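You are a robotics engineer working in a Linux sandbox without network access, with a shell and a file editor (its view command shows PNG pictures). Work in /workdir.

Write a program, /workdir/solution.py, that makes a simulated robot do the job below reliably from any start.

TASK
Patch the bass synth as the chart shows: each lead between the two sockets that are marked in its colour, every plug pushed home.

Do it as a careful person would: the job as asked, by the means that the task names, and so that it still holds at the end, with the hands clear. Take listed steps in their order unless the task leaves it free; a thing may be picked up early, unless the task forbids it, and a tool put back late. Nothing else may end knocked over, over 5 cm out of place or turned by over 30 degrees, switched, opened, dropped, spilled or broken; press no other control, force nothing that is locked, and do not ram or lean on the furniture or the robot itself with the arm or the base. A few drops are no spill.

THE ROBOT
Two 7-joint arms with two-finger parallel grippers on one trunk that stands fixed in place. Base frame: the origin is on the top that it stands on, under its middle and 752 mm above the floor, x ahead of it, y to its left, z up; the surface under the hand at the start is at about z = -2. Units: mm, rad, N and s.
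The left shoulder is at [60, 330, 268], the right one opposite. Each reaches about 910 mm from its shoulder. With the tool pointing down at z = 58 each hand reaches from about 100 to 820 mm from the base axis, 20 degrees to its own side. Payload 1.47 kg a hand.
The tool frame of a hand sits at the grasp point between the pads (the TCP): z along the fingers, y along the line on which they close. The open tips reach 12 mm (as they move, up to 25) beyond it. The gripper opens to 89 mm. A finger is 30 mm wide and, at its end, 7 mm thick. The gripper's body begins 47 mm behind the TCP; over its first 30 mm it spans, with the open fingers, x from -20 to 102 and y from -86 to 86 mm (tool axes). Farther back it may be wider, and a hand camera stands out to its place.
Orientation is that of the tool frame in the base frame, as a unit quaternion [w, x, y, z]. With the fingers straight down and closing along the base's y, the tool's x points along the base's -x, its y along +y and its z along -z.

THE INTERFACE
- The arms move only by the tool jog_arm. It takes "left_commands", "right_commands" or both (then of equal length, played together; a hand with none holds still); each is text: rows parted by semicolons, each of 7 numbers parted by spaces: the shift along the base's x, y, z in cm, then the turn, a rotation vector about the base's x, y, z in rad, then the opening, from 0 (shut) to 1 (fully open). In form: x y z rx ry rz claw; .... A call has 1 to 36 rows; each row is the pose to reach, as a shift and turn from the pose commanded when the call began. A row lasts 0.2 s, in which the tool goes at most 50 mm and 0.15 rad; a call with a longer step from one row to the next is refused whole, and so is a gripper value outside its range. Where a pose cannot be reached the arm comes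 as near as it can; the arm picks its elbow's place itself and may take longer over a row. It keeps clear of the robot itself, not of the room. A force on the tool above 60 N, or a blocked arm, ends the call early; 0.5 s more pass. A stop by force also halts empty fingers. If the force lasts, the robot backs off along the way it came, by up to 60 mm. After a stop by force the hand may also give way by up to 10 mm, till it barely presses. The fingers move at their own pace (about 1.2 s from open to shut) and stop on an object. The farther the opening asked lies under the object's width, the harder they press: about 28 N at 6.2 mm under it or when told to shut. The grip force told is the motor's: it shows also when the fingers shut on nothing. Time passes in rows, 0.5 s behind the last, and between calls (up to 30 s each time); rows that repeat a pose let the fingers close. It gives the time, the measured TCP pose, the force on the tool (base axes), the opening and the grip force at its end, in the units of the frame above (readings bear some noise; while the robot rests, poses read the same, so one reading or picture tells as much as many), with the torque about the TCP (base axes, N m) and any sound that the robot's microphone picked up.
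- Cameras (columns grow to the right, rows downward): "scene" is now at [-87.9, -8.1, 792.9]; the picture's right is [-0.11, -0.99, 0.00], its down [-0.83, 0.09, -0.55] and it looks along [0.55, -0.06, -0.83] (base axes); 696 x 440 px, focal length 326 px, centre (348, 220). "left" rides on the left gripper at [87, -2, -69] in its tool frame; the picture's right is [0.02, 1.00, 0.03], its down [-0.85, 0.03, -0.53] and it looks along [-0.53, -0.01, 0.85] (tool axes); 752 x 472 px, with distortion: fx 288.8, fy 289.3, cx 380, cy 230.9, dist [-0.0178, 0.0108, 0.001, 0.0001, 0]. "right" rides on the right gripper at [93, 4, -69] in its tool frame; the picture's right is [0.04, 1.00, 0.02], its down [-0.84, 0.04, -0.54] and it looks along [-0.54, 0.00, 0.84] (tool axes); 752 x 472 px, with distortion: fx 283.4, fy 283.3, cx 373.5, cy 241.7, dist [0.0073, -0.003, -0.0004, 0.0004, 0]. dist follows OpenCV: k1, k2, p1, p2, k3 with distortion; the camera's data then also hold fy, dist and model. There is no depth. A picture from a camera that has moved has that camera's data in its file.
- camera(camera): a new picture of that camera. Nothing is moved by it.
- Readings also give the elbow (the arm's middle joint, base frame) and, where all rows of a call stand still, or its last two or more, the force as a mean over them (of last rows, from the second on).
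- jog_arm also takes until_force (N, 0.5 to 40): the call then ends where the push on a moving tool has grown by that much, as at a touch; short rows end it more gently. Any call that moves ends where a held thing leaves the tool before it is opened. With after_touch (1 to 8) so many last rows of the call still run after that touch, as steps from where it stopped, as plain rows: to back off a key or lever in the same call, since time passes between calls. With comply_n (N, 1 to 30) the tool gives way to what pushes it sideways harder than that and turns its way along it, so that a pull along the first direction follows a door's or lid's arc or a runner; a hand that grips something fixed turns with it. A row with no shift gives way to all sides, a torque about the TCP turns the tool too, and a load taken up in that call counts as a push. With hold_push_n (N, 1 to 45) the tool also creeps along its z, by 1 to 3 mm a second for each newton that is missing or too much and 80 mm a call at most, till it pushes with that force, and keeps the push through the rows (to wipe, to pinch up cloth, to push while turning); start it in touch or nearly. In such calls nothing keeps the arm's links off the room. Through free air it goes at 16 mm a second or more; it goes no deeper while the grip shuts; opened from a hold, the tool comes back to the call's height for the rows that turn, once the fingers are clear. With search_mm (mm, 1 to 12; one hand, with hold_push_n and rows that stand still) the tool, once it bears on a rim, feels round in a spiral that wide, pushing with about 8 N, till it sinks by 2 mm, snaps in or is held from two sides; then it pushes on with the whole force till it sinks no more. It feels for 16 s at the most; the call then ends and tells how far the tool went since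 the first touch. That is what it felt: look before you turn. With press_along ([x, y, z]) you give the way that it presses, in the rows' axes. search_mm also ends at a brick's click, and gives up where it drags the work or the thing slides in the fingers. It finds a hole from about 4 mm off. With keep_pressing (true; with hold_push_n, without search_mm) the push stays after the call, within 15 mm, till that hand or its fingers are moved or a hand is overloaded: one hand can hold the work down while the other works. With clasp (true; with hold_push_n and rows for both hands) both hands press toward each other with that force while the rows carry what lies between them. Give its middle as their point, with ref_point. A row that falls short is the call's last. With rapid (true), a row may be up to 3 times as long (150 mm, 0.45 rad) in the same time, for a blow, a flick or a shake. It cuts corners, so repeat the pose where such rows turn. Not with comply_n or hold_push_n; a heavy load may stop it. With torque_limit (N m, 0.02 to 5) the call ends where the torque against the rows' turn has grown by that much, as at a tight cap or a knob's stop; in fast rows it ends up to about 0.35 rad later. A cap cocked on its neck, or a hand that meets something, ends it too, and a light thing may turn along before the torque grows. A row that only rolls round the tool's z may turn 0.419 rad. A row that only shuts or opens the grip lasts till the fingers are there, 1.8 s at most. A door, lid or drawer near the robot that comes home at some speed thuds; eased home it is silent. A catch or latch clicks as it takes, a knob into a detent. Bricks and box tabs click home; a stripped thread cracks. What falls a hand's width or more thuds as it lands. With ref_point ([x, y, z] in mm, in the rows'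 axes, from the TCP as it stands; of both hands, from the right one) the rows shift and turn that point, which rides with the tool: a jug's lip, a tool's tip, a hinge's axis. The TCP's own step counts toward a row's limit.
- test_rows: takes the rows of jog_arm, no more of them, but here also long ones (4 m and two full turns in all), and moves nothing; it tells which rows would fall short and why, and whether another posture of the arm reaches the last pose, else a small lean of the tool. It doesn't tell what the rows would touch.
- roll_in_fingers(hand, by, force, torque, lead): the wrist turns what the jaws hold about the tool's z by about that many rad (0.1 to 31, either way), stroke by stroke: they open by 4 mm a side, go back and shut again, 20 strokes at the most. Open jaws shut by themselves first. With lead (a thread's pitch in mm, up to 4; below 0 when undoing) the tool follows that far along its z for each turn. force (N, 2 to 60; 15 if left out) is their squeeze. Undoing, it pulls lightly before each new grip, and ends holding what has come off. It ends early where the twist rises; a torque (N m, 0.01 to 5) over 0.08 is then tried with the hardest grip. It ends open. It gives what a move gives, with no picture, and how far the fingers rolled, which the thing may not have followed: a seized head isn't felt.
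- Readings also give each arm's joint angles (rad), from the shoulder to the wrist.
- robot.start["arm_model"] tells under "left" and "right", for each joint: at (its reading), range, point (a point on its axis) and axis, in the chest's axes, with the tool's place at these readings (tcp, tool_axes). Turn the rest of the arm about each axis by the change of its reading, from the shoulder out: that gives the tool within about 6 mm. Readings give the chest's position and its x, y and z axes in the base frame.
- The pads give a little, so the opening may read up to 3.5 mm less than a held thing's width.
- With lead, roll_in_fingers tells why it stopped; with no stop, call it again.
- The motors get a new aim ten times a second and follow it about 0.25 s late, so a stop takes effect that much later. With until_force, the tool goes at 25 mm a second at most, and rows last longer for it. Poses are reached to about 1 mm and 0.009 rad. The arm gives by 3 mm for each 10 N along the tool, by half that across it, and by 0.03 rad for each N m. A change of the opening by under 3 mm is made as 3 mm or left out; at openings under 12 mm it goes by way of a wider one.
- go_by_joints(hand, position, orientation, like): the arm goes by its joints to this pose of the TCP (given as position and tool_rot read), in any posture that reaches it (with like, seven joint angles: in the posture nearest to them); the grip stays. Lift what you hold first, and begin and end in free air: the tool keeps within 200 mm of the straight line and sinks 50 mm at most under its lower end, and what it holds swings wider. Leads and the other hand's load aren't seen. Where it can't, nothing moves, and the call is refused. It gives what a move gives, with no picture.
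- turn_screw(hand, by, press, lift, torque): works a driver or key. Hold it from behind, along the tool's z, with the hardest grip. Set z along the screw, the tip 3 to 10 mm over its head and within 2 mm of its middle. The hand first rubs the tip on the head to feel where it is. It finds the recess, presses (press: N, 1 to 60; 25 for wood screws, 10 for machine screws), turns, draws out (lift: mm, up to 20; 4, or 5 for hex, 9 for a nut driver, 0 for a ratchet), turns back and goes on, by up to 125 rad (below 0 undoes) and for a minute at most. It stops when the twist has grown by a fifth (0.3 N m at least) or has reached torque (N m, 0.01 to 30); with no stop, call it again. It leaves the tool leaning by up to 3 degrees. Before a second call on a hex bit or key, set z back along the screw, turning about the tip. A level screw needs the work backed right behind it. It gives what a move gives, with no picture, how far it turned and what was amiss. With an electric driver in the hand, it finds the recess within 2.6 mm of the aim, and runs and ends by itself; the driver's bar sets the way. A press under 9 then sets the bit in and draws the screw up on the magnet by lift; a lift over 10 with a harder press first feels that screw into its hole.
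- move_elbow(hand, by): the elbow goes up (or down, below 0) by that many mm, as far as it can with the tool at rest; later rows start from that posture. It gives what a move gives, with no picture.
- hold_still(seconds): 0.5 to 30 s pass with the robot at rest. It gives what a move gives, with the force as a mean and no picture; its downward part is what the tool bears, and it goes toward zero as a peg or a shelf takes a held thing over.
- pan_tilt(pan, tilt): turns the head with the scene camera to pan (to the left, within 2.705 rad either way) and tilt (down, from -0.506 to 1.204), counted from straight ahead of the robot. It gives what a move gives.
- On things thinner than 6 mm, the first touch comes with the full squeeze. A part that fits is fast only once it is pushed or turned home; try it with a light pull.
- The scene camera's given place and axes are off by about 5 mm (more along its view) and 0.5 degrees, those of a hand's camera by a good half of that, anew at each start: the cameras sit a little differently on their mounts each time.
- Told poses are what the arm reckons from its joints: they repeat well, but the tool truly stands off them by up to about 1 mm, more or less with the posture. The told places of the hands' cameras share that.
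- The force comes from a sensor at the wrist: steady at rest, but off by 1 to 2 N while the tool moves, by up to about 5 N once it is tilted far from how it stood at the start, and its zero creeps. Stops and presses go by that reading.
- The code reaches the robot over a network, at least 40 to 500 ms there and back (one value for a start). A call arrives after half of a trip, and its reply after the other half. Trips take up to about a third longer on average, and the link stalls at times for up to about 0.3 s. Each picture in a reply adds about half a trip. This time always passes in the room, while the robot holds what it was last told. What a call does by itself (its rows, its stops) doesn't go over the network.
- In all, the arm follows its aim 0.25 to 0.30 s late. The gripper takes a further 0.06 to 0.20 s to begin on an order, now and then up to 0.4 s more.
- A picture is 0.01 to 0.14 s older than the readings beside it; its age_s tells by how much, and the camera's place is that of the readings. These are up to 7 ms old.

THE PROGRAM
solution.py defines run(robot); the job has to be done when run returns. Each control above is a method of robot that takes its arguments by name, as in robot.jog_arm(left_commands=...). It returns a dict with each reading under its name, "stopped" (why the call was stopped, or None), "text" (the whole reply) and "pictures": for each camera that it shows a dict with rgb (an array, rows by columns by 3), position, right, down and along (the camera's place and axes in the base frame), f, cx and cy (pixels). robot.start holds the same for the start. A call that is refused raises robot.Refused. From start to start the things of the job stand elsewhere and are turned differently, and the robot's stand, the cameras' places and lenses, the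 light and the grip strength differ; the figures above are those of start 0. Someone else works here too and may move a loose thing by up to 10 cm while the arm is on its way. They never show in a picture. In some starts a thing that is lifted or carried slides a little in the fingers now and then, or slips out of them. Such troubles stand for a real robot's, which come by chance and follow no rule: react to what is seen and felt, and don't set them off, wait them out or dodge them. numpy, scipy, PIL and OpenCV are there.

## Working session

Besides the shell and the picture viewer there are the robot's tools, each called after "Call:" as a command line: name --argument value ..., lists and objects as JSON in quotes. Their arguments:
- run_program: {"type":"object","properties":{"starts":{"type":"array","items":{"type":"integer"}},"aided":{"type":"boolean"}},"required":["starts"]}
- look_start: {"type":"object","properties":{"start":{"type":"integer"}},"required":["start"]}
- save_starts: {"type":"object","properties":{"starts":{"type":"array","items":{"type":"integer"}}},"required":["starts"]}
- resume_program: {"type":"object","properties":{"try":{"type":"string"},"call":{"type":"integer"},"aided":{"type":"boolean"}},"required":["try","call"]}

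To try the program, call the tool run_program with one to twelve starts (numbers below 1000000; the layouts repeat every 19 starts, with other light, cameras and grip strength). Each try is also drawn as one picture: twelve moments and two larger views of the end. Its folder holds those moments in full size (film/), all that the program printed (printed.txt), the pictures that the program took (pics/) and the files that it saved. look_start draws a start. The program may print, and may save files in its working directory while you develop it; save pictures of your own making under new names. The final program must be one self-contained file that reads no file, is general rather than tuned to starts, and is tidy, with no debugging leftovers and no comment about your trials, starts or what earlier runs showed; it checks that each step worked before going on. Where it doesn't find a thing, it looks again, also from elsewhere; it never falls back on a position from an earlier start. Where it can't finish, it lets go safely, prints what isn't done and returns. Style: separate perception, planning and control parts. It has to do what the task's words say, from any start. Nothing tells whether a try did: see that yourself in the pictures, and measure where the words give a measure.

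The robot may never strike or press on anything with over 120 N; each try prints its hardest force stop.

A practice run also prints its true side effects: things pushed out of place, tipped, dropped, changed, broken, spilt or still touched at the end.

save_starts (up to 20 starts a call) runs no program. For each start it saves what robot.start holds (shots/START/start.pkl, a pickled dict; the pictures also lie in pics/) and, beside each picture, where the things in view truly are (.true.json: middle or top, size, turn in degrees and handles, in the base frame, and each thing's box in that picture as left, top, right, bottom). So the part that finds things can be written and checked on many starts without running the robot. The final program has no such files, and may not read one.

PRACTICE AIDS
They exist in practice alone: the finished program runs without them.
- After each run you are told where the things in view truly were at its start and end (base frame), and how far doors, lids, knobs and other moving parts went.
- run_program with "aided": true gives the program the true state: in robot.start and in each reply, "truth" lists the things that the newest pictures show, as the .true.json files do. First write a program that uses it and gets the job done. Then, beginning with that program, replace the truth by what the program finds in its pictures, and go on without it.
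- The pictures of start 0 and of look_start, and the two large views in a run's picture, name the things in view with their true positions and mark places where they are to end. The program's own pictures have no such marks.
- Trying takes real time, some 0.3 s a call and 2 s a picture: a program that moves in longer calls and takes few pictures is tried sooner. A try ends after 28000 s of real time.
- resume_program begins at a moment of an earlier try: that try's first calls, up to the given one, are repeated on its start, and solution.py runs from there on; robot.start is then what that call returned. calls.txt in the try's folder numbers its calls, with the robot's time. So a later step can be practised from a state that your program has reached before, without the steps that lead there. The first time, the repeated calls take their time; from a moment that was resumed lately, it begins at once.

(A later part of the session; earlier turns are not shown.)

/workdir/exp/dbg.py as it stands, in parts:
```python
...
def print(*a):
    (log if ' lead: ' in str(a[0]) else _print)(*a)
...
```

```bash
cd /workdir && cat src/00_head.py src/11_panel.py
```

```text
"""Patch the bass synth as its chart shows.

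The hands first survey the panel and read the chart.  For each lead, one hand
then picks up a plug and lifts it until the other plug hangs free.  The second
hand takes that one out of the air, feels it into its socket and pushes it home;
the first hand does the same with its own.  A last look checks all the plugs.

Units are mm, N and degrees, except for joint angles (rad).
"""
import itertools
from collections import Counter
from contextlib import suppress
from dataclasses import dataclass, field, replace

import cv2
import numpy as np
from scipy import ndimage
from scipy.linalg import block_diag
from scipy.optimize import least_squares, linear_sum_assignment
from scipy.spatial import cKDTree
from scipy.spatial.distance import cdist
from scipy.spatial.transform import Rotation

SIDES = {"left": 1, "right": -1}
HUES = {"red": 2, "orange": 24, "yellow": 46, "green": 141, "blue": 215, "purple": 270}

# Proportions of the synth and its leads at scale 1; the scale is measured.
# Panel coordinates start amid the sockets: v toward the front, u along the rows.
SOCKETS = list(itertools.product(range(2), range(7)))
SOCKET_VU = np.array([[58.0 * (row - 0.5), 40.0 * (col - 3)] for row, col in SOCKETS])
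KNOB_VU = np.array([[-107.0, 55.0 * k] for k in range(-2, 3)])
RING_RADIUS, KNOB_RADIUS, KNOB_HEIGHT = 9.0, 13.0, 22.0
CASE_BACK, CASE_FRONT, CASE_HALF, CASE_HEIGHT = -152.0, 70.0, 162.0, 62.0
CHEEK_WIDTH, CHEEK_RISE = 12.0, 4.0
PIN, BARREL, SLEEVE, BARREL_RADIUS = 30.0, 28.0, 12.0, 7.0
CORD, DETENT = 375.0, 12.0

FULL_OPENING = 89.0
FINGER_HALF = 15.0


class Setback(Exception):
    """A step did not work; the job goes on from what is seen next."""


# ------------------------------------------------------------------ geometry

X, Y, Z = np.eye(3)


def norm(v):
    return np.linalg.norm(v, axis=-1)


def unit(v):
    v = np.asarray(v, float)
    return v / np.maximum(norm(v), 1e-9)[..., None]


def turn(axis, degrees):
    return Rotation.from_rotvec(unit(axis) * np.radians(degrees)).as_matrix()


def rotvec(matrix):
    return Rotation.from_matrix(matrix).as_rotvec()


def heading(degrees):
    angle = np.radians(degrees)
    return np.stack([np.cos(angle), np.sin(angle), 0 * angle], -1)


def azimuth(v):
    return np.degrees(np.arctan2(v[..., 1], v[..., 0]))


def wrap(degrees):
    return (degrees + 180) % 360 - 180


def ramp(value, low, high):
    return np.clip((value - low) / (high - low), 0, 1)


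def attitude(facing, tilt):
    """Tool axes with the camera's side toward `facing` and the fingers swung that way by `tilt`."""
    return turn(Z, facing - 180) @ turn(Y, tilt) @ np.diag([-1.0, 1.0, -1.0])


@dataclass
class Pose:
    p: np.ndarray
    R: np.ndarray

    def shifted(self, by):
        return Pose(self.p + by, self.R)

    def swivelled(self, degrees):
        return Pose(self.p, turn(Z, degrees) @ self.R)

    def to_base(self, points):
        return points @ self.R.T + self.p

    def to_local(self, points):
        return (points - self.p) @ self.R

    def toward(self, other, share):
        step = Rotation.from_rotvec(rotvec(other.R @ self.R.T) * share).as_matrix()
        return Pose(self.p + (other.p - self.p) * share, step @ self.R)


@dataclass
class Plug:
    """The middle of a plug's barrel and the direction of its pin."""
    centre: np.ndarray
    axis: np.ndarray
    quality: float = 0.0

    def to_base(self, pose):
        return Plug(pose.to_base(self.centre), pose.R @ self.axis, self.quality)

    def to_local(self, pose):
        return Plug(pose.to_local(self.centre), self.axis @ pose.R, self.quality)


@dataclass
class Synth:
    origin: np.ndarray
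    yaw: float
    scale: float

    @property
    def frame(self):
        return Pose(self.origin, turn(Z, self.yaw))

    def point(self, vu, height=0.0):
        vu = np.asarray(vu, float)
        local = np.concatenate([vu, np.full(vu.shape[:-1] + (1,), height)], -1)
        return self.frame.to_base(local * self.scale)

    def socket(self, name):
        return self.point(SOCKET_VU[SOCKETS.index(name)])

    def upright(self, name, gap):
        """A plug over the named socket, with that gap under its barrel."""
        return Plug(self.socket(name) + (gap + self.scale * BARREL / 2) * Z, -Z)

    def outside(self, points):
        """Level distance from the case's outline, negative within it."""
        local = self.frame.to_local(points)
        dv = abs(local[..., 0] - self.scale * (CASE_FRONT + CASE_BACK) / 2)
        dv = dv - self.scale * (CASE_FRONT - CASE_BACK) / 2
        return corner_distance(dv, abs(local[..., 1]) - self.scale * CASE_HALF)

    def hides(self, points, eye):
        """Whether the case stands between the points and the eye."""
        top = self.origin[2] + CHEEK_RISE * self.scale
        share = np.clip((top - points[..., 2:]) / (eye[2] - points[..., 2:]), 0, 1)
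        crossed = [self.outside(points + part * share * (eye - points)) < 0 for part in (0.5, 1)]
        return (points[..., 2] < self.origin[2]) & (crossed[0] | crossed[1])


def corner_distance(a, b):
    """Signed distance from the region where two distances, square to each other, are negative."""
    return np.hypot(np.maximum(a, 0), np.maximum(b, 0)) + np.minimum(np.maximum(a, b), 0)


def fingertip(opening):
    """How far the fingers reach beyond the TCP."""
    return 24.5 - 12.5 * (max(opening - 20, 0) / 69) ** 2


def hand_parts(opening):
    """The hand as convex blocks, each between two rectangles (x0, x1, y0, y1, z) of the tool frame."""
    half, tip = opening / 2, fingertip(opening)
    blocks = []
    for s in (1, -1):
        blocks += [
            [(-15, 15, s * half, s * (half + 7), tip), (-15, 15, s * half, s * (half + 7), tip - 40)],
            [(-9, 9, s * half, s * (half + 13), tip - 8), (-15, 15, s * half, s * (half + 14), tip - 40)],
            [(-15, 15, s * (half + 3), s * (half + 19), tip - 40), (-15, 15, s * 12, s * (half + 19), -47)],
            [(-7, 7, s * (half + 8), s * (half + 19), tip - 44), (-7, 7, s * 30, s * (66 + half / 2.2), -45)],
            [(-7, 7, s * 30, s * (66 + half / 2.2), -45), (-7, 7, s * 30, s * (52 + half / 1.3), -72)]]
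    blocks += [
        [(-29, 29, -54, 54, -47), (-40, 40, -52, 52, -160)],
        [(-39, 39, -39, 55, -160), (-39, 39, -39, 55, -200)],
        [(-60, -30, -16, 16, -83), (-60, -30, -16, 16, -123)],
        [(92, 104, -17, 17, -64), (74, 117, -17, 17, -84)],
        [(74, 117, -17, 17, -84), (30, 45, -6, 6, -130)]]
    return [np.array([[[[x, y, z] for x in (x0, x1)] for y in (y0, y1)] for x0, x1, y0, y1, z in block], float)
            for block in blocks]


def find_synth(view, z):
    """A rough pose of the synth from its two rows of bright rings, taken to lie at height z."""
    step = 1.5
    grid = level_grid(np.array([500.0, 0.0, z]), 480, step)
    white = view.sample(view.white, grid)
    radius = step * np.hypot(*np.mgrid[-10:11, -10:11])
    disc, rim = (cv2.filter2D(white, -1, k / k.sum()) for k in (radius < 8.5, abs(radius - 13) < 1.5))
    response = (disc - rim) / (disc + rim + 30)
    response *= cv2.erode(view.sample(view.open, grid), np.ones((9, 9), np.uint8))
    spots = grid[tuple(peaks(response, 0.12, 8)[:80].T)][:, :2]
    if len(spots) < 12:
        return None

    def sample(layer, points):
        return read_pixels(layer, (points[..., 1::-1] - grid[0, 0, 1::-1]) / step)

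    tree, best, best_score = cKDTree(spots), None, 0.0
    rings = SOCKET_VU @ [1, 1j]
    for a, b in itertools.permutations(spots @ [1, 1j], 2):
        factor = (b - a) / (rings[3] - rings[0])
        if not 0.82 < abs(factor) < 1.2:
            continue
        for first in range(4):
            guess = a + (rings - rings[first]) * factor
            miss, nearest = tree.query(np.c_[guess.real, guess.imag])
            hit = miss < 5
            if hit.sum() < 11 or not (hit[[0, 7]].any() and hit[[6, 13]].any()):
                continue
            slope, offset = np.polyfit(rings[hit], spots[nearest[hit]] @ [1, 1j], 1)
            synth = Synth(np.array([offset.real, offset.imag, z]), np.angle(slope, deg=True), abs(slope))
            row = synth.point(np.linspace(KNOB_VU[0], KNOB_VU[-1], 2 * len(KNOB_VU) - 1), 12)
            shades = np.log(sample(disc, view.at_height(view.pixel(row), z)) + 10)
            knobs = np.median(np.minimum(shades[:-1:2], shades[2::2]) - shades[1::2])
            score = sample(response, synth.point(SOCKET_VU)).sum() + knobs
            if score > best_score and knobs > 0.45:
                best, best_score = synth, score
    return best


def measure_rings(view, synth):
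    """The pixels of the middles of those socket rings that show whole, by socket index."""
    spokes = heading(np.arange(0, 360, 10))
    radii = synth.scale * np.arange(6.0, 12.6, 0.1)
    found = {}
    for index, centre in enumerate(synth.point(SOCKET_VU)):
        near = level_grid(centre, 9, 1.0).reshape(-1, 1, 3)
        inner, outer = (view.sample(view.white, near + r * synth.scale * spokes).mean(1) for r in (7, 11.5))
        centre = near[np.argmax(inner - outer), 0]
        for _ in range(3):
            points = centre + spokes[:, None] * radii[:, None]
            fall = -ndimage.gaussian_filter1d(view.sample(view.white, points), 5, axis=1, order=1, mode="nearest")
            edge = radii[fall.argmax(1)]
            design = np.c_[spokes[:, :2], np.ones(len(spokes))]
            fit = np.linalg.lstsq(design, edge, rcond=None)[0]
            centre = centre + [fit[0], fit[1], 0]
        is_round = np.std(edge - design @ fit) < 0.35 and abs(fit[2] / synth.scale - RING_RADIUS) < 1
        if is_round and view.sample(view.open, points).min() > 0.5:
            found[index] = view.pixel(centre)
    return found


def fit_survey(views, synth):
    """Solve for the synth's pose and scale together with the hand cameras' seats."""
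    calibrations = {side: Calibration() for side in SIDES}
    spread = np.array([3.0, 3.0, 3.0, 0.3, 0.3, 0.3])
    for _ in range(2):
        seen = [(view, rings) for view in views if len(rings := measure_rings(view, synth)) >= 6]
        if any(sum(view.side == side for view, _ in seen) < 3 for side in SIDES):
            raise Setback("the sockets did not show in enough pictures")

        def errors(x):
            points = Synth(x[:3], x[3], x[4]).point(SOCKET_VU)
            seats = dict(zip(SIDES, x[5:17].reshape(2, 6)))
            parts = [seat / spread for seat in seats.values()] + [x[17:] / 0.4]
            for (view, rings), sag in zip(seen, x[17:].reshape(-1, 3)):
                camera = Calibration(seats[view.side]).correct(view.told).shifted(sag)
                parts.append((view.pixel(points[list(rings)], camera) - list(rings.values())).ravel() / 0.2)
            return np.concatenate(parts)

        start = np.r_[synth.origin, synth.yaw, synth.scale, np.zeros(12 + 3 * len(seen))]
        x = least_squares(errors, least_squares(errors, start, x_scale="jac").x, loss="soft_l1", x_scale="jac").x
        synth = Synth(x[:3], x[3], x[4])
        for side, seat in zip(SIDES, x[5:17].reshape(2, 6)):
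            own = [view for view, _ in seen if view.side == side]
            calibrations[side] = Calibration(seat, white_balance(own, synth), lead_hues(own, synth))
        for view in views:
            view.calibrate(calibrations[view.side])
    return synth, calibrations


def white_balance(views, synth):
    """Channel gains that make the sockets' rings grey."""
    points = synth.point(SOCKET_VU)[:, None] + 6.5 * synth.scale * heading(np.arange(0, 360, 30))
    colours = np.concatenate([np.stack([view.sample(view.rgb[..., k], points).ravel() for k in range(3)], 1)
                              for view in views])
    colours = colours[(colours.max(1) < 245) & (colours.min(1) > 70)]
    if len(colours) < 20:
        return np.ones(3)
    return np.median(colours.mean(1, keepdims=True) / colours, 0)


def lead_points(view, colour, synth):
    """Points of the table beside the synth where something thin shows in a lead's colour."""
    points = level_grid(synth.point([-60, 0], -CASE_HEIGHT), 480, 2).reshape(-1, 3)
    v = synth.frame.to_local(points)[:, 0]
    points = points[(synth.outside(points) > 60) & (-200 < v) & (v < 80)]
    thin = cv2.morphologyEx(view.chroma, cv2.MORPH_TOPHAT, np.ones((21, 21), np.uint8)) > 50
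    return points[view.sample(view.cover(colour) * view.open * thin * (view.saturation > 0.58), points) > 0.9]


def lead_hues(views, synth):
    """The hues in which a camera shows the leads that lie beside the synth."""
    hues = dict(HUES)
    for colour, usual in HUES.items():
        offs = []
        for view in views:
            columns, rows = view.pixel(lead_points(view, colour, synth)).round().astype(int).T
            offs += list(wrap(view.hue[rows, columns] - usual))
        if len(offs) > 30:
            hues[colour] = usual + float(np.clip(np.median(offs), -9, 9))
    return hues


class PanelPrint:
    """The look of the panel's rings and lettering, by which the synth is found again after it has moved."""

    STEP = 2.0
    PLACES = np.stack(np.meshgrid(np.arange(-88, 63, STEP), np.arange(-142, 143, STEP), indexing="ij"), -1)

    def __init__(self, views, synth):
        points = synth.point(self.PLACES)
        shots = np.array([self._lettering(view, points, 1.0) for view in views])
        shots[:, 0] /= np.maximum(np.percentile(shots[:, 0] * shots[:, 1], 97, axis=(1, 2), keepdims=True), 20)
        self.look = np.ma.median(np.ma.masked_where(shots[:, 1] < 0.5, shots[:, 0]), 0).filled(0).astype(np.float32)

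    @staticmethod
    def _layers(view, blur):
        plain = cv2.erode(view.open * (view.chroma < 45), np.ones((5, 5), np.uint8))
        bright = cv2.morphologyEx(view.white, cv2.MORPH_TOPHAT, np.ones((45, 45), np.uint8))
        return cv2.GaussianBlur(bright, (0, 0), blur), plain

    def _lettering(self, view, points, blur):
        return [view.sample(layer, points) for layer in self._layers(view, blur)]

    def locate(self, views, synth):
        """The synth as it stands now and how well its print matches there, from 0 to 1."""
        near, match = self._refine(views, synth)
        if match < 0.8:
            far, far_match = self._refine(views, self._search(views, synth))
            if far_match > max(match + 0.1, 0.72):
                return far, far_match
        return near, match

    def _refine(self, views, synth):
        places, look = self.PLACES.reshape(-1, 2)[::3], cv2.GaussianBlur(self.look, (0, 0), 0.6).ravel()[::3]
        parts = []
        for view in views:
            bright, plain = self._layers(view, 1.2)
            points = synth.point(places)
            shown = (view.sample(plain, points) > 0.5) & (unit(view.camera.p - points)[:, 2] > 0.36)
            if shown.sum() > 150:
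                parts.append((view, bright, places[shown], unit(look[shown] - look[shown].mean())))
        if not parts:
            return synth, 0.0

        def placed(x):
            return Synth(np.r_[x[:2], synth.origin[2]], x[2], synth.scale)

        def score(placings):
            matches = []
            for view, bright, shown, wanted in parts:
                seen = view.sample(bright, np.array([placed(x).point(shown) for x in placings]))
                matches.append(unit(seen - seen.mean(1, keepdims=True)) @ wanted)
            return np.average(matches, 0, [len(part[2]) for part in parts])

        best, match = climb(score, np.r_[synth.origin[:2], synth.yaw], [1.2, 1.2, 0.5], 5)
        return placed(best), match

    def _search(self, views, synth):
        best, best_match = synth, 0.0
        look = cv2.GaussianBlur(self.look, (0, 0), 1.2)
        ticks = np.arange(-330, 331, self.STEP)
        places = np.stack(np.meshgrid(ticks, ticks, indexing="ij"), -1)
        layers = [np.multiply(*self._layers(view, 1.0)) for view in views]
        for twist in range(-24, 25, 3):
            turned = Synth(synth.origin, synth.yaw + twist, synth.scale)
            seen = np.max([view.sample(layer, turned.point(places)) for view, layer in zip(views, layers)], 0)
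            seen = cv2.GaussianBlur(seen, (0, 0), 1.2)
            seen += 6 * (np.indices(seen.shape).sum(0) % 2)
            _, match, _, (col, row) = cv2.minMaxLoc(cv2.matchTemplate(seen, look, cv2.TM_CCOEFF_NORMED))
            if match > best_match:
                origin = turned.point(places[row, col] - self.PLACES[0, 0])
                best, best_match = Synth(origin, turned.yaw, synth.scale), match
        return best
```

```bash
cd /workdir && cat src/30_arm.py; ls runs | tail -30; ls runs/027_start3012; sed -n 405,440p runs/027_start3012/calls.txt | cut -c1-260; cat runs/027_start3012/printed.txt | head -40
```

```text
# ------------------------------------------------------------------- control

class Arm:
    """Moves one arm and takes its pictures.

    `aim` is the pose last commanded, `held` the plug in the fingers, in the tool's frame;
    `force` and `moment` have come to act on the tool since the last tare; `snapped` tells if a snap was heard since.
    """

    TUG = 4.0

    def __init__(self, robot, side, world):
        self.robot, self.side, self.sign = robot, side, SIDES[side]
        chest = Pose(np.array(robot.start["chest position"]), np.array(robot.start["chest axes"]).T)
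        self.kinematics = Kinematics(robot.start["arm_model"][side], chest)
        self.planner = PlugPlanner(side, self.kinematics, world)
        self.calibration, self.idle, self.snapped, self.text = Calibration(), np.zeros(6), False, ""
        self._note(robot.start)
        self.aim, self.opening, self.held, self.parked = self.pose, FULL_OPENING, None, False

    @property
    def other(self):
        return self.planner.other_arm

    def _note(self, reply):
        w, x, y, z = reply[f"{self.side}_tool_rot"]
        self.pose = Pose(np.array(reply[f"{self.side}_position"]), Rotation.from_quat([x, y, z, w]).as_matrix())
        self.q = np.array(reply[f"{self.side}_joint angles"])
        self.load = np.r_[reply[f"{self.side}_force"], reply[f"{self.side}_moment"]]
        self.force, self.moment = np.split(self.load - self.idle, 2)
        self.width = reply[f"{self.side}_gripper_width"]

    def tare(self):
        self.idle, self.force, self.moment, self.snapped = self.load, np.zeros(3), np.zeros(3), False

    def _call(self, control, **arguments):
        """Use one of the robot's controls; true if it ran to its end."""
        try:
            reply = control(**arguments)
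        except self.robot.Refused as refusal:
            self.text = str(refusal)
            return False
        self.text = reply["text"]
        self.snapped |= "snap" in self.text
        for arm in (self, self.other):
            arm._note(reply)
        for arm in (self, self.other):
            if arm.held and arm.width < 9:
                arm.held, self.aim, self.other.aim = None, self.pose, self.other.pose
                raise Setback("a plug slipped out of the fingers")
        return not (reply["stopped"] or "out of reach" in self.text)

    def _rows(self, poses):
        rows = [[*(pose.p - self.aim.p) / 10, *rotvec(pose.R @ self.aim.R.T), self.opening / FULL_OPENING]
                for pose in poses]
        return "; ".join(" ".join(f"{value:.5f}" for value in row) for row in rows)

    def distance(self, points):
        """How far the points are from this arm and its hand, less a margin."""
        links = cdist(points.reshape(-1, 3), self.kinematics.links(self.q[None])[0]) - Kinematics.LINK_RADII
        hand = cKDTree(self.pose.to_base(HAND_OUTLINE)).query(points, distance_upper_bound=200)[0]
        return np.minimum(links.min(1).reshape(hand.shape), hand) - 15

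    def look(self):
        picture = self.robot.camera(camera=self.side)["pictures"][self.side]
        view = View(picture, self.side, self.pose, self.width)
        view.calibrate(self.calibration)
        if self.planner.world.chart:
            view.overlook(self.planner.world.chart.drawing)
        return view

    def jog(self, *poses, opening=None, step=30.0, rest=0, escorted=False, **how):
        """Go straight through the poses and stay for `rest` rows; true if nothing cut the move short.

        If escorted, and the other hand holds the same lead, that one shifts along.
        """
        if opening is not None:
            self.opening = opening
        path, self.parked = [], False
        for start, end in zip((self.aim,) + poses, poses or (self.aim,)):
            count = int(max(norm(end.p - start.p) / step, norm(rotvec(end.R @ start.R.T)) / 0.11)) + 1
            path += [start.toward(end, (k + 1) / count) for k in range(count)]
        path += path[-1:] * rest
        for first in range(0, len(path), 36):
            parts = {self: path[first:first + 36]}
            if escorted and self.held and self.other.held:
                parts[self.other] = [self.other.aim.shifted(pose.p - self.aim.p) for pose in parts[self]]
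            commands = {f"{arm.side}_commands": arm._rows(part) for arm, part in parts.items()}
            done = self._call(self.robot.jog_arm, **commands, **how)
            for arm, part in parts.items():
                arm.aim = part[-1] if done else arm.pose
            if not done:
                return False
        return True

    def move(self, *poses, **how):
        """Like jog, from free air: what the arm stands off its aim is made up for."""
        self.aim = self.pose
        return self.jog(*poses, **how)

    def ease(self, *poses, **how):
        """Like move, but slowly, and stopping at a touch or at the tug of a cord."""
        return self.move(*poses, until_force=self.TUG, **how)

    def press(self, height, force, stride):
        """Go straight down or up with up to that force, giving way sideways; true if the height or a snap ends it."""
        way, snapped = np.sign(height - self.pose.p[2]), self.snapped
        for _ in range(25):
            before, step = self.pose.p[2], min(stride, 0.5 * (force + way * self.force[2]))
            freely = self.jog(self.aim.shifted(0.3 * self.force * [1, 1, 0] + way * step * Z), rest=1)
            if way * (self.pose.p[2] - height) > 0 or self.snapped != snapped:
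                return True
            if not freely or abs(self.pose.p[2] - before) < 0.15 and -way * self.force[2] > 0.75 * force:
                break
        return False

    def grip(self, opening):
        if opening != self.opening:
            self.jog(opening=opening)

    def rise(self, direction=Z):
        """Draw the hand out of the cords; one that has caught on it is slipped off sideways."""
        for attempt in range(10):
            clear = self.planner.world.clear_of_cords(self.pose, direction)
            if norm(clear.p - self.pose.p) < 15 or self.ease(clear, escorted=True):
                return
            slack = self.pose.shifted(-8 * direction)
            self.ease(slack, escorted=True)
            self.ease(slack.shifted(-40 * turn(Z, 110 * attempt) @ behind(slack)), escorted=True)
        raise Setback(f"the {self.side} hand is caught in the cords")

    def swing(self, q, pose):
        """Go by the joints to the pose in that posture; false if the robot can't."""
        x, y, z, w = Rotation.from_matrix(pose.R).as_quat().tolist()
        done = self._call(self.robot.go_by_joints, hand=self.side, position=pose.p.tolist(),
                          orientation=[w, x, y, z], like=q.tolist())
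        self.aim, self.parked = self.pose, False
        return done

    def glide(self, q, pose, escorted=False):
        """Like swing, but gently enough for a lead in the fingers."""
        start = self.pose
        if self.ease(*self.kinematics.poses(np.linspace(self.q, q, 4)[1:-1]), pose, escorted=escorted):
            if abs(q - self.q).max() > 0.3:
                self.swing(q, pose)
            return True
        if "out of reach" in self.text:
            return False
        self.ease(start.toward(self.pose, max(1 - 30 / (1 + norm(start.p - self.pose.p)), 0)), escorted=escorted)
        raise Setback("the lead has caught on something")

    def travel(self, courses, tether=None, **how):
        """Go to the beginning of the best of the courses that can be reached, and return that one."""
        if not self.held:
            self.rise()
        go, strides = (self.glide, np.full(7, 0.8)) if self.held else (self.swing, np.r_[np.full(6, 0.95), 7])
        for _ in range(4):
            course, way = self.planner.best_way(self.q, courses, tether)
            if course is None:
                break
            stops = np.concatenate([np.linspace(a, b, 2 + int(max(abs(b - a) / strides)))[1:]
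                                    for a, b in zip(way, way[1:])])
            poses = self.kinematics.poses(stops)[:-1] + course.poses[:1]
            if all(go(q, pose, **how) for q, pose in zip(stops, poses)):
                return course
            courses = [other for other in courses if other is not course]
        raise Setback(f"the {self.side} arm found no way")

    def park(self):
        """Draw the arm back to its own side, as far out as there is room."""
        if not self.parked:
            places = (480, 400, 320) if self.planner.world.chart else (280,)
            self.travel(self.planner.courses([
                ([Pose(np.array([320.0, out * self.sign, 340.0]), attitude(facing, 0))], -out / 300, None)
                for out in places for facing in range(0, 360, 60)]))
            self.parked = True


def both_arms(robot, world):
    left, right = (Arm(robot, side, world) for side in SIDES)
    left.planner.other_arm, right.planner.other_arm = right, left
    return [left, right]
024_start381
024_start388
024_start389
024_start391
025_start0
025_start1
025_start12
025_start4
025_start6
025_start9
026_start3003
026_start3008
026_start3009
026_start3010
026_start3011
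026_start3013
026_start3014
026_start3015
026_start3019
026_start3020
027_start3002
027_start3004
027_start3005
027_start3006
027_start3007
027_start3012
027_start3016
027_start3017
027_start3018
027_start3034
calls.txt
film
film.png
pics
printed.txt
solution.py
405 765.3 s camera
406 768.3 s go_by_joints
407 768.3 s camera
408 770.4 s go_by_joints
409 770.5 s camera
410 776.8 s jog_arm
411 778.9 s go_by_joints
412 780.8 s go_by_joints
413 784.6 s jog_arm
414 784.6 s camera
415 785.9 s jog_arm
416 787.3 s jog_arm
417 790.9 s jog_arm
418 791.6 s jog_arm
419 792.8 s jog_arm
420 798.3 s jog_arm
421 811.8 s jog_arm
422 824.5 s jog_arm
423 834.0 s jog_arm
424 843.0 s jog_arm
425 849.1 s jog_arm
426 850.1 s jog_arm
427 853.1 s jog_arm
428 856.5 s jog_arm
429 858.2 s jog_arm
430 860.0 s go_by_joints
431 861.6 s go_by_joints
432 863.3 s go_by_joints
433 863.3 s camera
434 864.6 s go_by_joints
435 864.7 s camera
436 866.8 s go_by_joints
437 866.8 s camera
438 868.2 s go_by_joints
439 868.3 s camera
440 869.8 s go_by_joints
orange lead: no plug shows that a hand can take
orange lead: no plug shows that a hand can take
orange lead: no plug shows that a hand can take
orange lead: no plug shows that a hand can take
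orange lead: no plug shows that a hand can take
orange lead: no plug shows that a hand can take
orange lead: no plug shows that a hand can take
orange lead: no plug shows that a hand can take
orange lead: no plug shows that a hand can take
orange lead: no plug shows that a hand can take
orange lead: no plug shows that a hand can take
orange lead: no plug shows that a hand can take
orange lead: no plug shows that a hand can take
orange lead: no plug shows that a hand can take
orange lead: no plug shows that a hand can take
orange lead: no plug shows that a hand can take
orange lead: no plug shows that a hand can take
orange lead: no plug shows that a hand can take
orange lead: no plug shows that a hand can take
orange lead: no plug shows that a hand can take
orange lead: no plug shows that a hand can take
orange lead: no plug shows that a hand can take
orange lead: no plug shows that a hand can take
orange lead: no plug shows that a hand can take
orange lead: no plug shows that a hand can take
orange lead: no plug shows that a hand can take
orange lead: no plug shows that a hand can take
orange lead: no plug shows that a hand can take
orange lead: no plug shows that a hand can take
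orange lead: no plug shows that a hand can take
orange lead: no plug shows that a hand can take
orange lead: no plug shows that a hand can take
orange lead: no plug shows that a hand can take
orange lead: no plug shows that a hand can take
orange lead: no plug shows that a hand can take
orange lead: no plug shows that a hand can take
Not patched: orange.
```

```bash
cd /workdir && cat > solution.py <<'EOF'
def run(robot):
    s = robot.start
    print({k: s[k] for k in s if k.startswith("right_") or k.startswith("left_pos")})
    robot.camera(camera="right")
    robot.pan_tilt(pan=-0.5, tilt=0.8)
    robot.camera(camera="scene")
EOF
cat src/20_kin.py | sed -n 1,140p
```

```text
# ------------------------------------------------------------------ planning

class Kinematics:
    """One arm's joints; all methods take many postures at once."""

    LINK_RADII = np.repeat([65.0, 65.0, 60.0, 55.0, 52.0, 45.0, 72.0, 38.0], 4)

    def __init__(self, model, chest):
        self.rest = np.array(model["at"])
        self.low, self.high = np.array(model["range"]).T
        self.points = chest.to_base(np.array(model["point"]))
        self.axes = unit(model["axis"]) @ chest.R.T
        tool_axes = Rotation.from_matrix(np.array(model["tool_axes"]).T).as_matrix()
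        self.tool = Pose(chest.to_base(np.array(model["tcp"])), chest.R @ tool_axes)

    def forward(self, q):
        """TCP positions, tool axes, and the points and axes of the joints."""
        R, t = np.tile(np.eye(3), (len(q), 1, 1)), np.zeros((len(q), 3))
        points, axes = [], []
        for angle, point, axis in zip((q - self.rest).T, self.points, self.axes):
            points.append(R @ point + t)
            axes.append(R @ axis)
            R = R @ Rotation.from_rotvec(angle[:, None] * axis).as_matrix()
            t = points[-1] - R @ point
        return R @ self.tool.p + t, R @ self.tool.R, np.stack(points, 1), np.stack(axes, 1)

    def poses(self, q):
        return list(map(Pose, *self.forward(q)[:2]))

    def solve(self, poses, q, rounds=40, relax=True):
        """Postures near q that reach the poses, and whether each does.

        To relax is to keep q's roll of the upper arm and shun the joints' ends, which a jogged arm does not do.
        """
        goal_p, goal_R = np.array([pose.p for pose in poses]), np.array([pose.R for pose in poses])
        seed = q
        for left in range(rounds, 0, -1):
            p, R, points, axes = self.forward(q)
            error = np.c_[(goal_p - p) / 300, rotvec(goal_R @ R.transpose(0, 2, 1))]
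            effect = np.concatenate([np.cross(axes, p[:, None] - points) / 300, axes], 2)
            crowded = np.maximum(q - self.high + 0.45, 0) + np.minimum(q - self.low - 0.45, 0)
            wish = (-0.6 * crowded + 0.3 * (seed - q) * (np.arange(7) == 2)) * (relax and left > 6)
            rest = error - np.einsum("nij,ni->nj", effect, wish)
            gram = effect.transpose(0, 2, 1) @ effect + 2e-3 * np.eye(6)
            step = wish + (effect @ np.linalg.solve(gram, rest[..., None]))[..., 0]
            step /= np.maximum(abs(step).max(1, keepdims=True) / 0.4, 1)
            q = np.clip(q + step, self.low + 0.12, self.high - 0.12)
        return q, (norm(error) < 0.004) & (q[:, 3] > 0.6)

    def seeds(self, pose, rolls):
        """Rough postures for the pose; rolling the upper arm turns the shoulder's housing elsewhere."""
        swing = np.radians(azimuth(pose.p - 200 * pose.R[:, 2] - self.points[0])) * self.axes[0, 2]
        return [[swing - roll, 0.2 * np.cos(roll), roll, 1.9, twist, 1.1, spin]
                for roll in rolls for twist in (-0.7, 0.7) for spin in (-2.2, 0, 2.2) if roll == 0 or swing < 0.3]

    def links(self, q):
        """Centres of the balls of LINK_RADII that cover the arm; the last four are the shoulder's housing."""
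        _, R, points, axes = self.forward(q)
        shoulder, upper, elbow, wrist, flange = (points[:, k] for k in (0, 2, 3, 5, 6))
        along = np.einsum("ni,ni->n", elbow - wrist, axes[:, 4])[:, None] * axes[:, 4]
        chain = [(2 * shoulder + upper) / 3, upper, elbow, wrist + 0.7 * along, wrist, flange - 97 * R[..., 2], flange]
        housing = shoulder - 72 * np.sign(shoulder[:, 1:2]) * axes[:, 1]
        rise = unit(upper - shoulder)
        pairs = list(zip(chain, chain[1:])) + [(wrist, wrist), (housing - 40 * rise, housing + 120 * rise)]
        return np.stack([a + (b - a) * share for a, b in pairs for share in (0.25, 0.5, 0.75, 1)], 1)

    def strain(self, q):
        """How awkward postures are: near a joint's end, with elbow or wrist straight, or the elbow swung aside."""
        room = np.minimum(q - self.low, self.high - q).min(-1)
        straight = 2 * np.maximum(1 - q[..., 3], 0) + 3 * np.maximum(0.3 - abs(q[..., 5]), 0)
        aside = 0.25 * abs(q[..., 2]) + 2 * abs(np.sin(q[..., 1]) * np.sin(q[..., 2]))
        return 4 * np.maximum(0.4 - room, 0) + straight + aside


def joint_distance(a, b):
    return norm((a - b) * [1, 1, 1, 1, 0.7, 0.7, 0.7])


def shortfall(room, wanted):
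    """By how much a way has less room than is wanted and than it has at its ends; each row is one step."""
    least = room.reshape(len(room), -1).min(1)
    return max(min(wanted, least[0], least[-1]) - least.min(), 0)


def hand_points(opening, coarse=False):
    """Points all over the hand's surface, densest on the fingers."""
    points = []
    for block in hand_parts(opening):
        spacing = 35 if coarse else 5 if block[..., 2].max() > 0 else 12
        ticks = [np.linspace(0, 1, 2 + int(norm(np.diff(block, axis=k)).max() / spacing)) for k in range(3)]
        shares = np.array([s for s in itertools.product(*ticks) if 0 in s or 1 in s])
        weights = np.stack([1 - shares, shares], -1)
        points.append(np.einsum("ni,nj,nk,ijkd->nd", *weights.transpose(1, 0, 2), block))
    return np.concatenate(points)


HAND_OUTLINE, HAND_SURFACE = hand_points(50, coarse=True), hand_points(24)


@dataclass
class World:
    """What is known of the work place.

    `filled` are the sockets with a plug in them, `home` or not; `hanging` is where a lead hangs from a hand;
    `loose` has points of each lead that still lies on the table.
    """
    table: float
    synth: Synth = None
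    chart: Chart = None
    filled: set = field(default_factory=set)
    home: set = field(default_factory=set)
    hanging: np.ndarray = None
    loose: dict = field(default_factory=dict)

    @property
    def scale(self):
        return self.synth.scale

    def vacate(self, socket):
        self.filled.discard(socket)
        self.home.discard(socket)

    def tether(self, socket):
        """Where the cord ties the plug for that socket once its other plug is in, and how far it reaches."""
        partner = self.chart.partner(socket)
        return (self.synth.upright(partner, 40).centre, 0.78 * CORD * self.scale) if partner in self.filled else None

    def floor(self, points):
        """Height of the table or the panel, whichever lies under the points."""
        return np.where(self.synth.outside(points) < 0, self.synth.origin[2], self.table)

    def distance(self, points):
        """Distance from the synth, its knobs, the plugs standing in it and the chart."""
        synth, scale = self.synth, self.scale
        local = synth.frame.to_local(points)
        outside = synth.outside(points)
        cheeks = np.maximum(outside, scale * (CASE_HALF - CHEEK_WIDTH) - abs(local[..., 1]))
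        least = np.minimum(corner_distance(outside, local[..., 2] + 5),
```

Call:
resume_program --try "027_start3012" --call 429

```text
start 3012: the program ran to its end; ended at 860 s after 3 calls; force stops 0; side effects: synth orange lead a on the floor; synth orange lead b on the floor; picture: runs/028_start3012/film.png
truly, at the start (base frame, mm): red patch lead middle [503.0, -422.0, -5.0]; red jack plug middle [375.0, -448.0, -1.0], turned -90.0 degrees; red jack plug middle [375.0, -405.0, -1.0], turned -93.0 degrees; yellow patch lead middle [555.0, -246.0, -5.0]; yellow jack plug middle [426.0, -267.0, -1.0], turned -92.0 degrees; yellow jack plug middle [427.0, -224.0, -1.0], turned -95.0 degrees; green patch lead middle [541.0, -304.0, -3.0]; green jack plug middle [416.0, -343.0, -1.0], turned -84.0 degrees; green jack plug middle [412.0, -303.0, -1.0], turned -84.0 degrees; blue patch lead middle [340.0, 411.0, -4.0]; blue jack plug middle [330.0, 282.0, -1.0], turned -15.0 degrees; blue jack plug middle [287.0, 292.0, -1.0], turned -19.0 degrees; orange patch lead middle [388.0, 380.0, -3.0]; orange jack plug middle [426.0, 255.0, -1.0], turned 6.0 degrees; orange jack plug middle [385.0, 251.0, -1.0], turned 6.0 degrees; purple patch lead middle [517.0, 382.0, -5.0]
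truly, at the end (base frame, mm): red patch lead middle [503.0, -422.0, -5.0]; red jack plug middle [375.0, -448.0, -1.0], turned -90.0 degrees; red jack plug middle [375.0, -405.0, -1.0], turned -93.0 degrees; yellow patch lead middle [604.0, -92.0, 182.0]; yellow jack plug middle [575.0, -33.0, 61.0], turned -44.0 degrees; yellow jack plug middle [590.0, -115.0, 62.0], turned 40.0 degrees; green patch lead middle [494.0, 30.0, 94.0]; green jack plug middle [559.0, 48.0, 61.0], turned -63.0 degrees; green jack plug middle [516.0, -44.0, 61.0], turned -9.0 degrees; blue patch lead middle [467.0, 237.0, -5.0]; blue jack plug middle [339.0, 254.0, -1.0], turned -109.0 degrees; blue jack plug middle [358.0, 318.0, -1.0], turned -125.0 degrees; orange patch lead middle [794.0, -257.0, -751.0]; orange jack plug middle [816.0, -395.0, -751.0], turned -160.0 degrees; orange jack plug middle [901.0, -327.0, -749.0], turned 78.0 degrees; purple patch lead middle [567.0, -69.0, 186.0]
{'left_position': [321.0, 399.6, 339.9], 'right_position': [465.8, -328.9, 155.6], 'right_tool_rot': [0.097, 0.892, -0.372, 0.238], 'right_force': [0.3, -0.1, -0.1], 'right_mean force': [0.35, -0.11, 0.05], 'right_moment': [0.02, 0.03, 0.0], 'right_gripper_width': 88.3, 'right_finger_force': 0.0, 'right_joint angles': [0.531, 0.152, -0.155, 2.199, 2.412, -0.71, -1.426], 'right_elbow': [145.8, -289.0, 549.8]}
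```

```bash
cd /workdir && ls runs/028_start3012 runs/028_start3012/film runs/028_start3012/pics | head -60
```

```text
runs/028_start3012:
calls.txt
film
film.png
pics
printed.txt
solution.py

runs/028_start3012/film:
00_0s.png
01_27s.png
02_68s.png
03_96s.png
04_137s.png
05_203s.png
06_255s.png
07_374s.png
08_473s.png
09_596s.png
10_825s.png
11_860s.png

runs/028_start3012/pics:
479_right.json
479_right.png
481_scene.json
481_scene.png
```

View /workdir/runs/028_start3012/film.png

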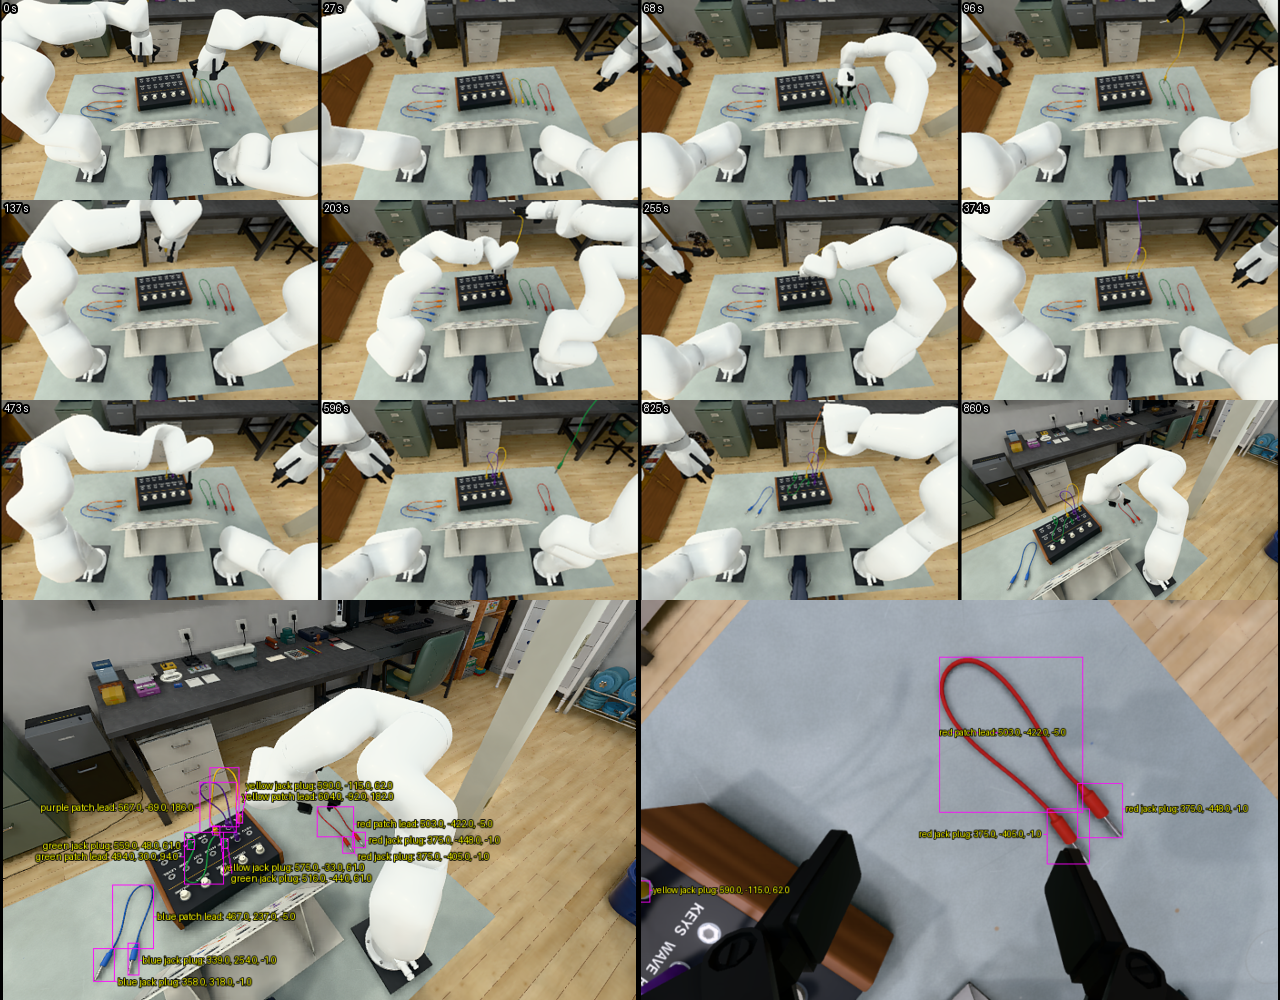

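Call:
resume_program --try "027_start3012" --call 425

```text
start 3012: the program ran to its end; ended at 851 s after 3 calls; force stops 0; side effects: synth orange lead b is still touched; picture: runs/029_start3012/film.png
truly, at the start (base frame, mm): red patch lead middle [503.0, -422.0, -5.0]; red jack plug middle [375.0, -448.0, -1.0], turned -90.0 degrees; red jack plug middle [375.0, -405.0, -1.0], turned -93.0 degrees; yellow patch lead middle [555.0, -246.0, -5.0]; yellow jack plug middle [426.0, -267.0, -1.0], turned -92.0 degrees; yellow jack plug middle [427.0, -224.0, -1.0], turned -95.0 degrees; green patch lead middle [541.0, -304.0, -3.0]; green jack plug middle [416.0, -343.0, -1.0], turned -84.0 degrees; green jack plug middle [412.0, -303.0, -1.0], turned -84.0 degrees; blue patch lead middle [340.0, 411.0, -4.0]; blue jack plug middle [330.0, 282.0, -1.0], turned -15.0 degrees; blue jack plug middle [287.0, 292.0, -1.0], turned -19.0 degrees; orange patch lead middle [388.0, 380.0, -3.0]; orange jack plug middle [426.0, 255.0, -1.0], turned 6.0 degrees; orange jack plug middle [385.0, 251.0, -1.0], turned 6.0 degrees; purple patch lead middle [517.0, 382.0, -5.0]
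truly, at the end (base frame, mm): red patch lead middle [503.0, -422.0, -5.0]; red jack plug middle [375.0, -448.0, -1.0], turned -90.0 degrees; red jack plug middle [375.0, -405.0, -1.0], turned -93.0 degrees; yellow patch lead middle [604.0, -92.0, 182.0]; yellow jack plug middle [575.0, -33.0, 61.0], turned -44.0 degrees; yellow jack plug middle [590.0, -115.0, 62.0], turned 40.0 degrees; green patch lead middle [494.0, 30.0, 94.0]; green jack plug middle [559.0, 48.0, 61.0], turned -63.0 degrees; green jack plug middle [516.0, -44.0, 61.0], turned -9.0 degrees; blue patch lead middle [467.0, 237.0, -5.0]; blue jack plug middle [339.0, 254.0, -1.0], turned -109.0 degrees; blue jack plug middle [358.0, 318.0, -1.0], turned -125.0 degrees; orange patch lead middle [654.0, -325.0, -12.0]; orange jack plug middle [781.0, -308.0, -138.0], turned 102.0 degrees; orange jack plug middle [457.0, -320.0, 3.0], turned -135.0 degrees; purple patch lead middle [567.0, -69.0, 186.0]
{'left_position': [321.0, 399.5, 339.9], 'right_position': [465.4, -328.4, 26.0], 'right_tool_rot': [0.1, 0.891, -0.371, 0.243], 'right_force': [0.9, -0.4, -0.2], 'right_moment': [0.05, 0.05, 0.02], 'right_gripper_width': 14.4, 'right_finger_force': 27.4, 'right_joint angles': [0.826, 0.48, -0.38, 2.351, 2.049, -0.379, -0.819], 'right_elbow': [194.9, -212.2, 505.9]}
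```

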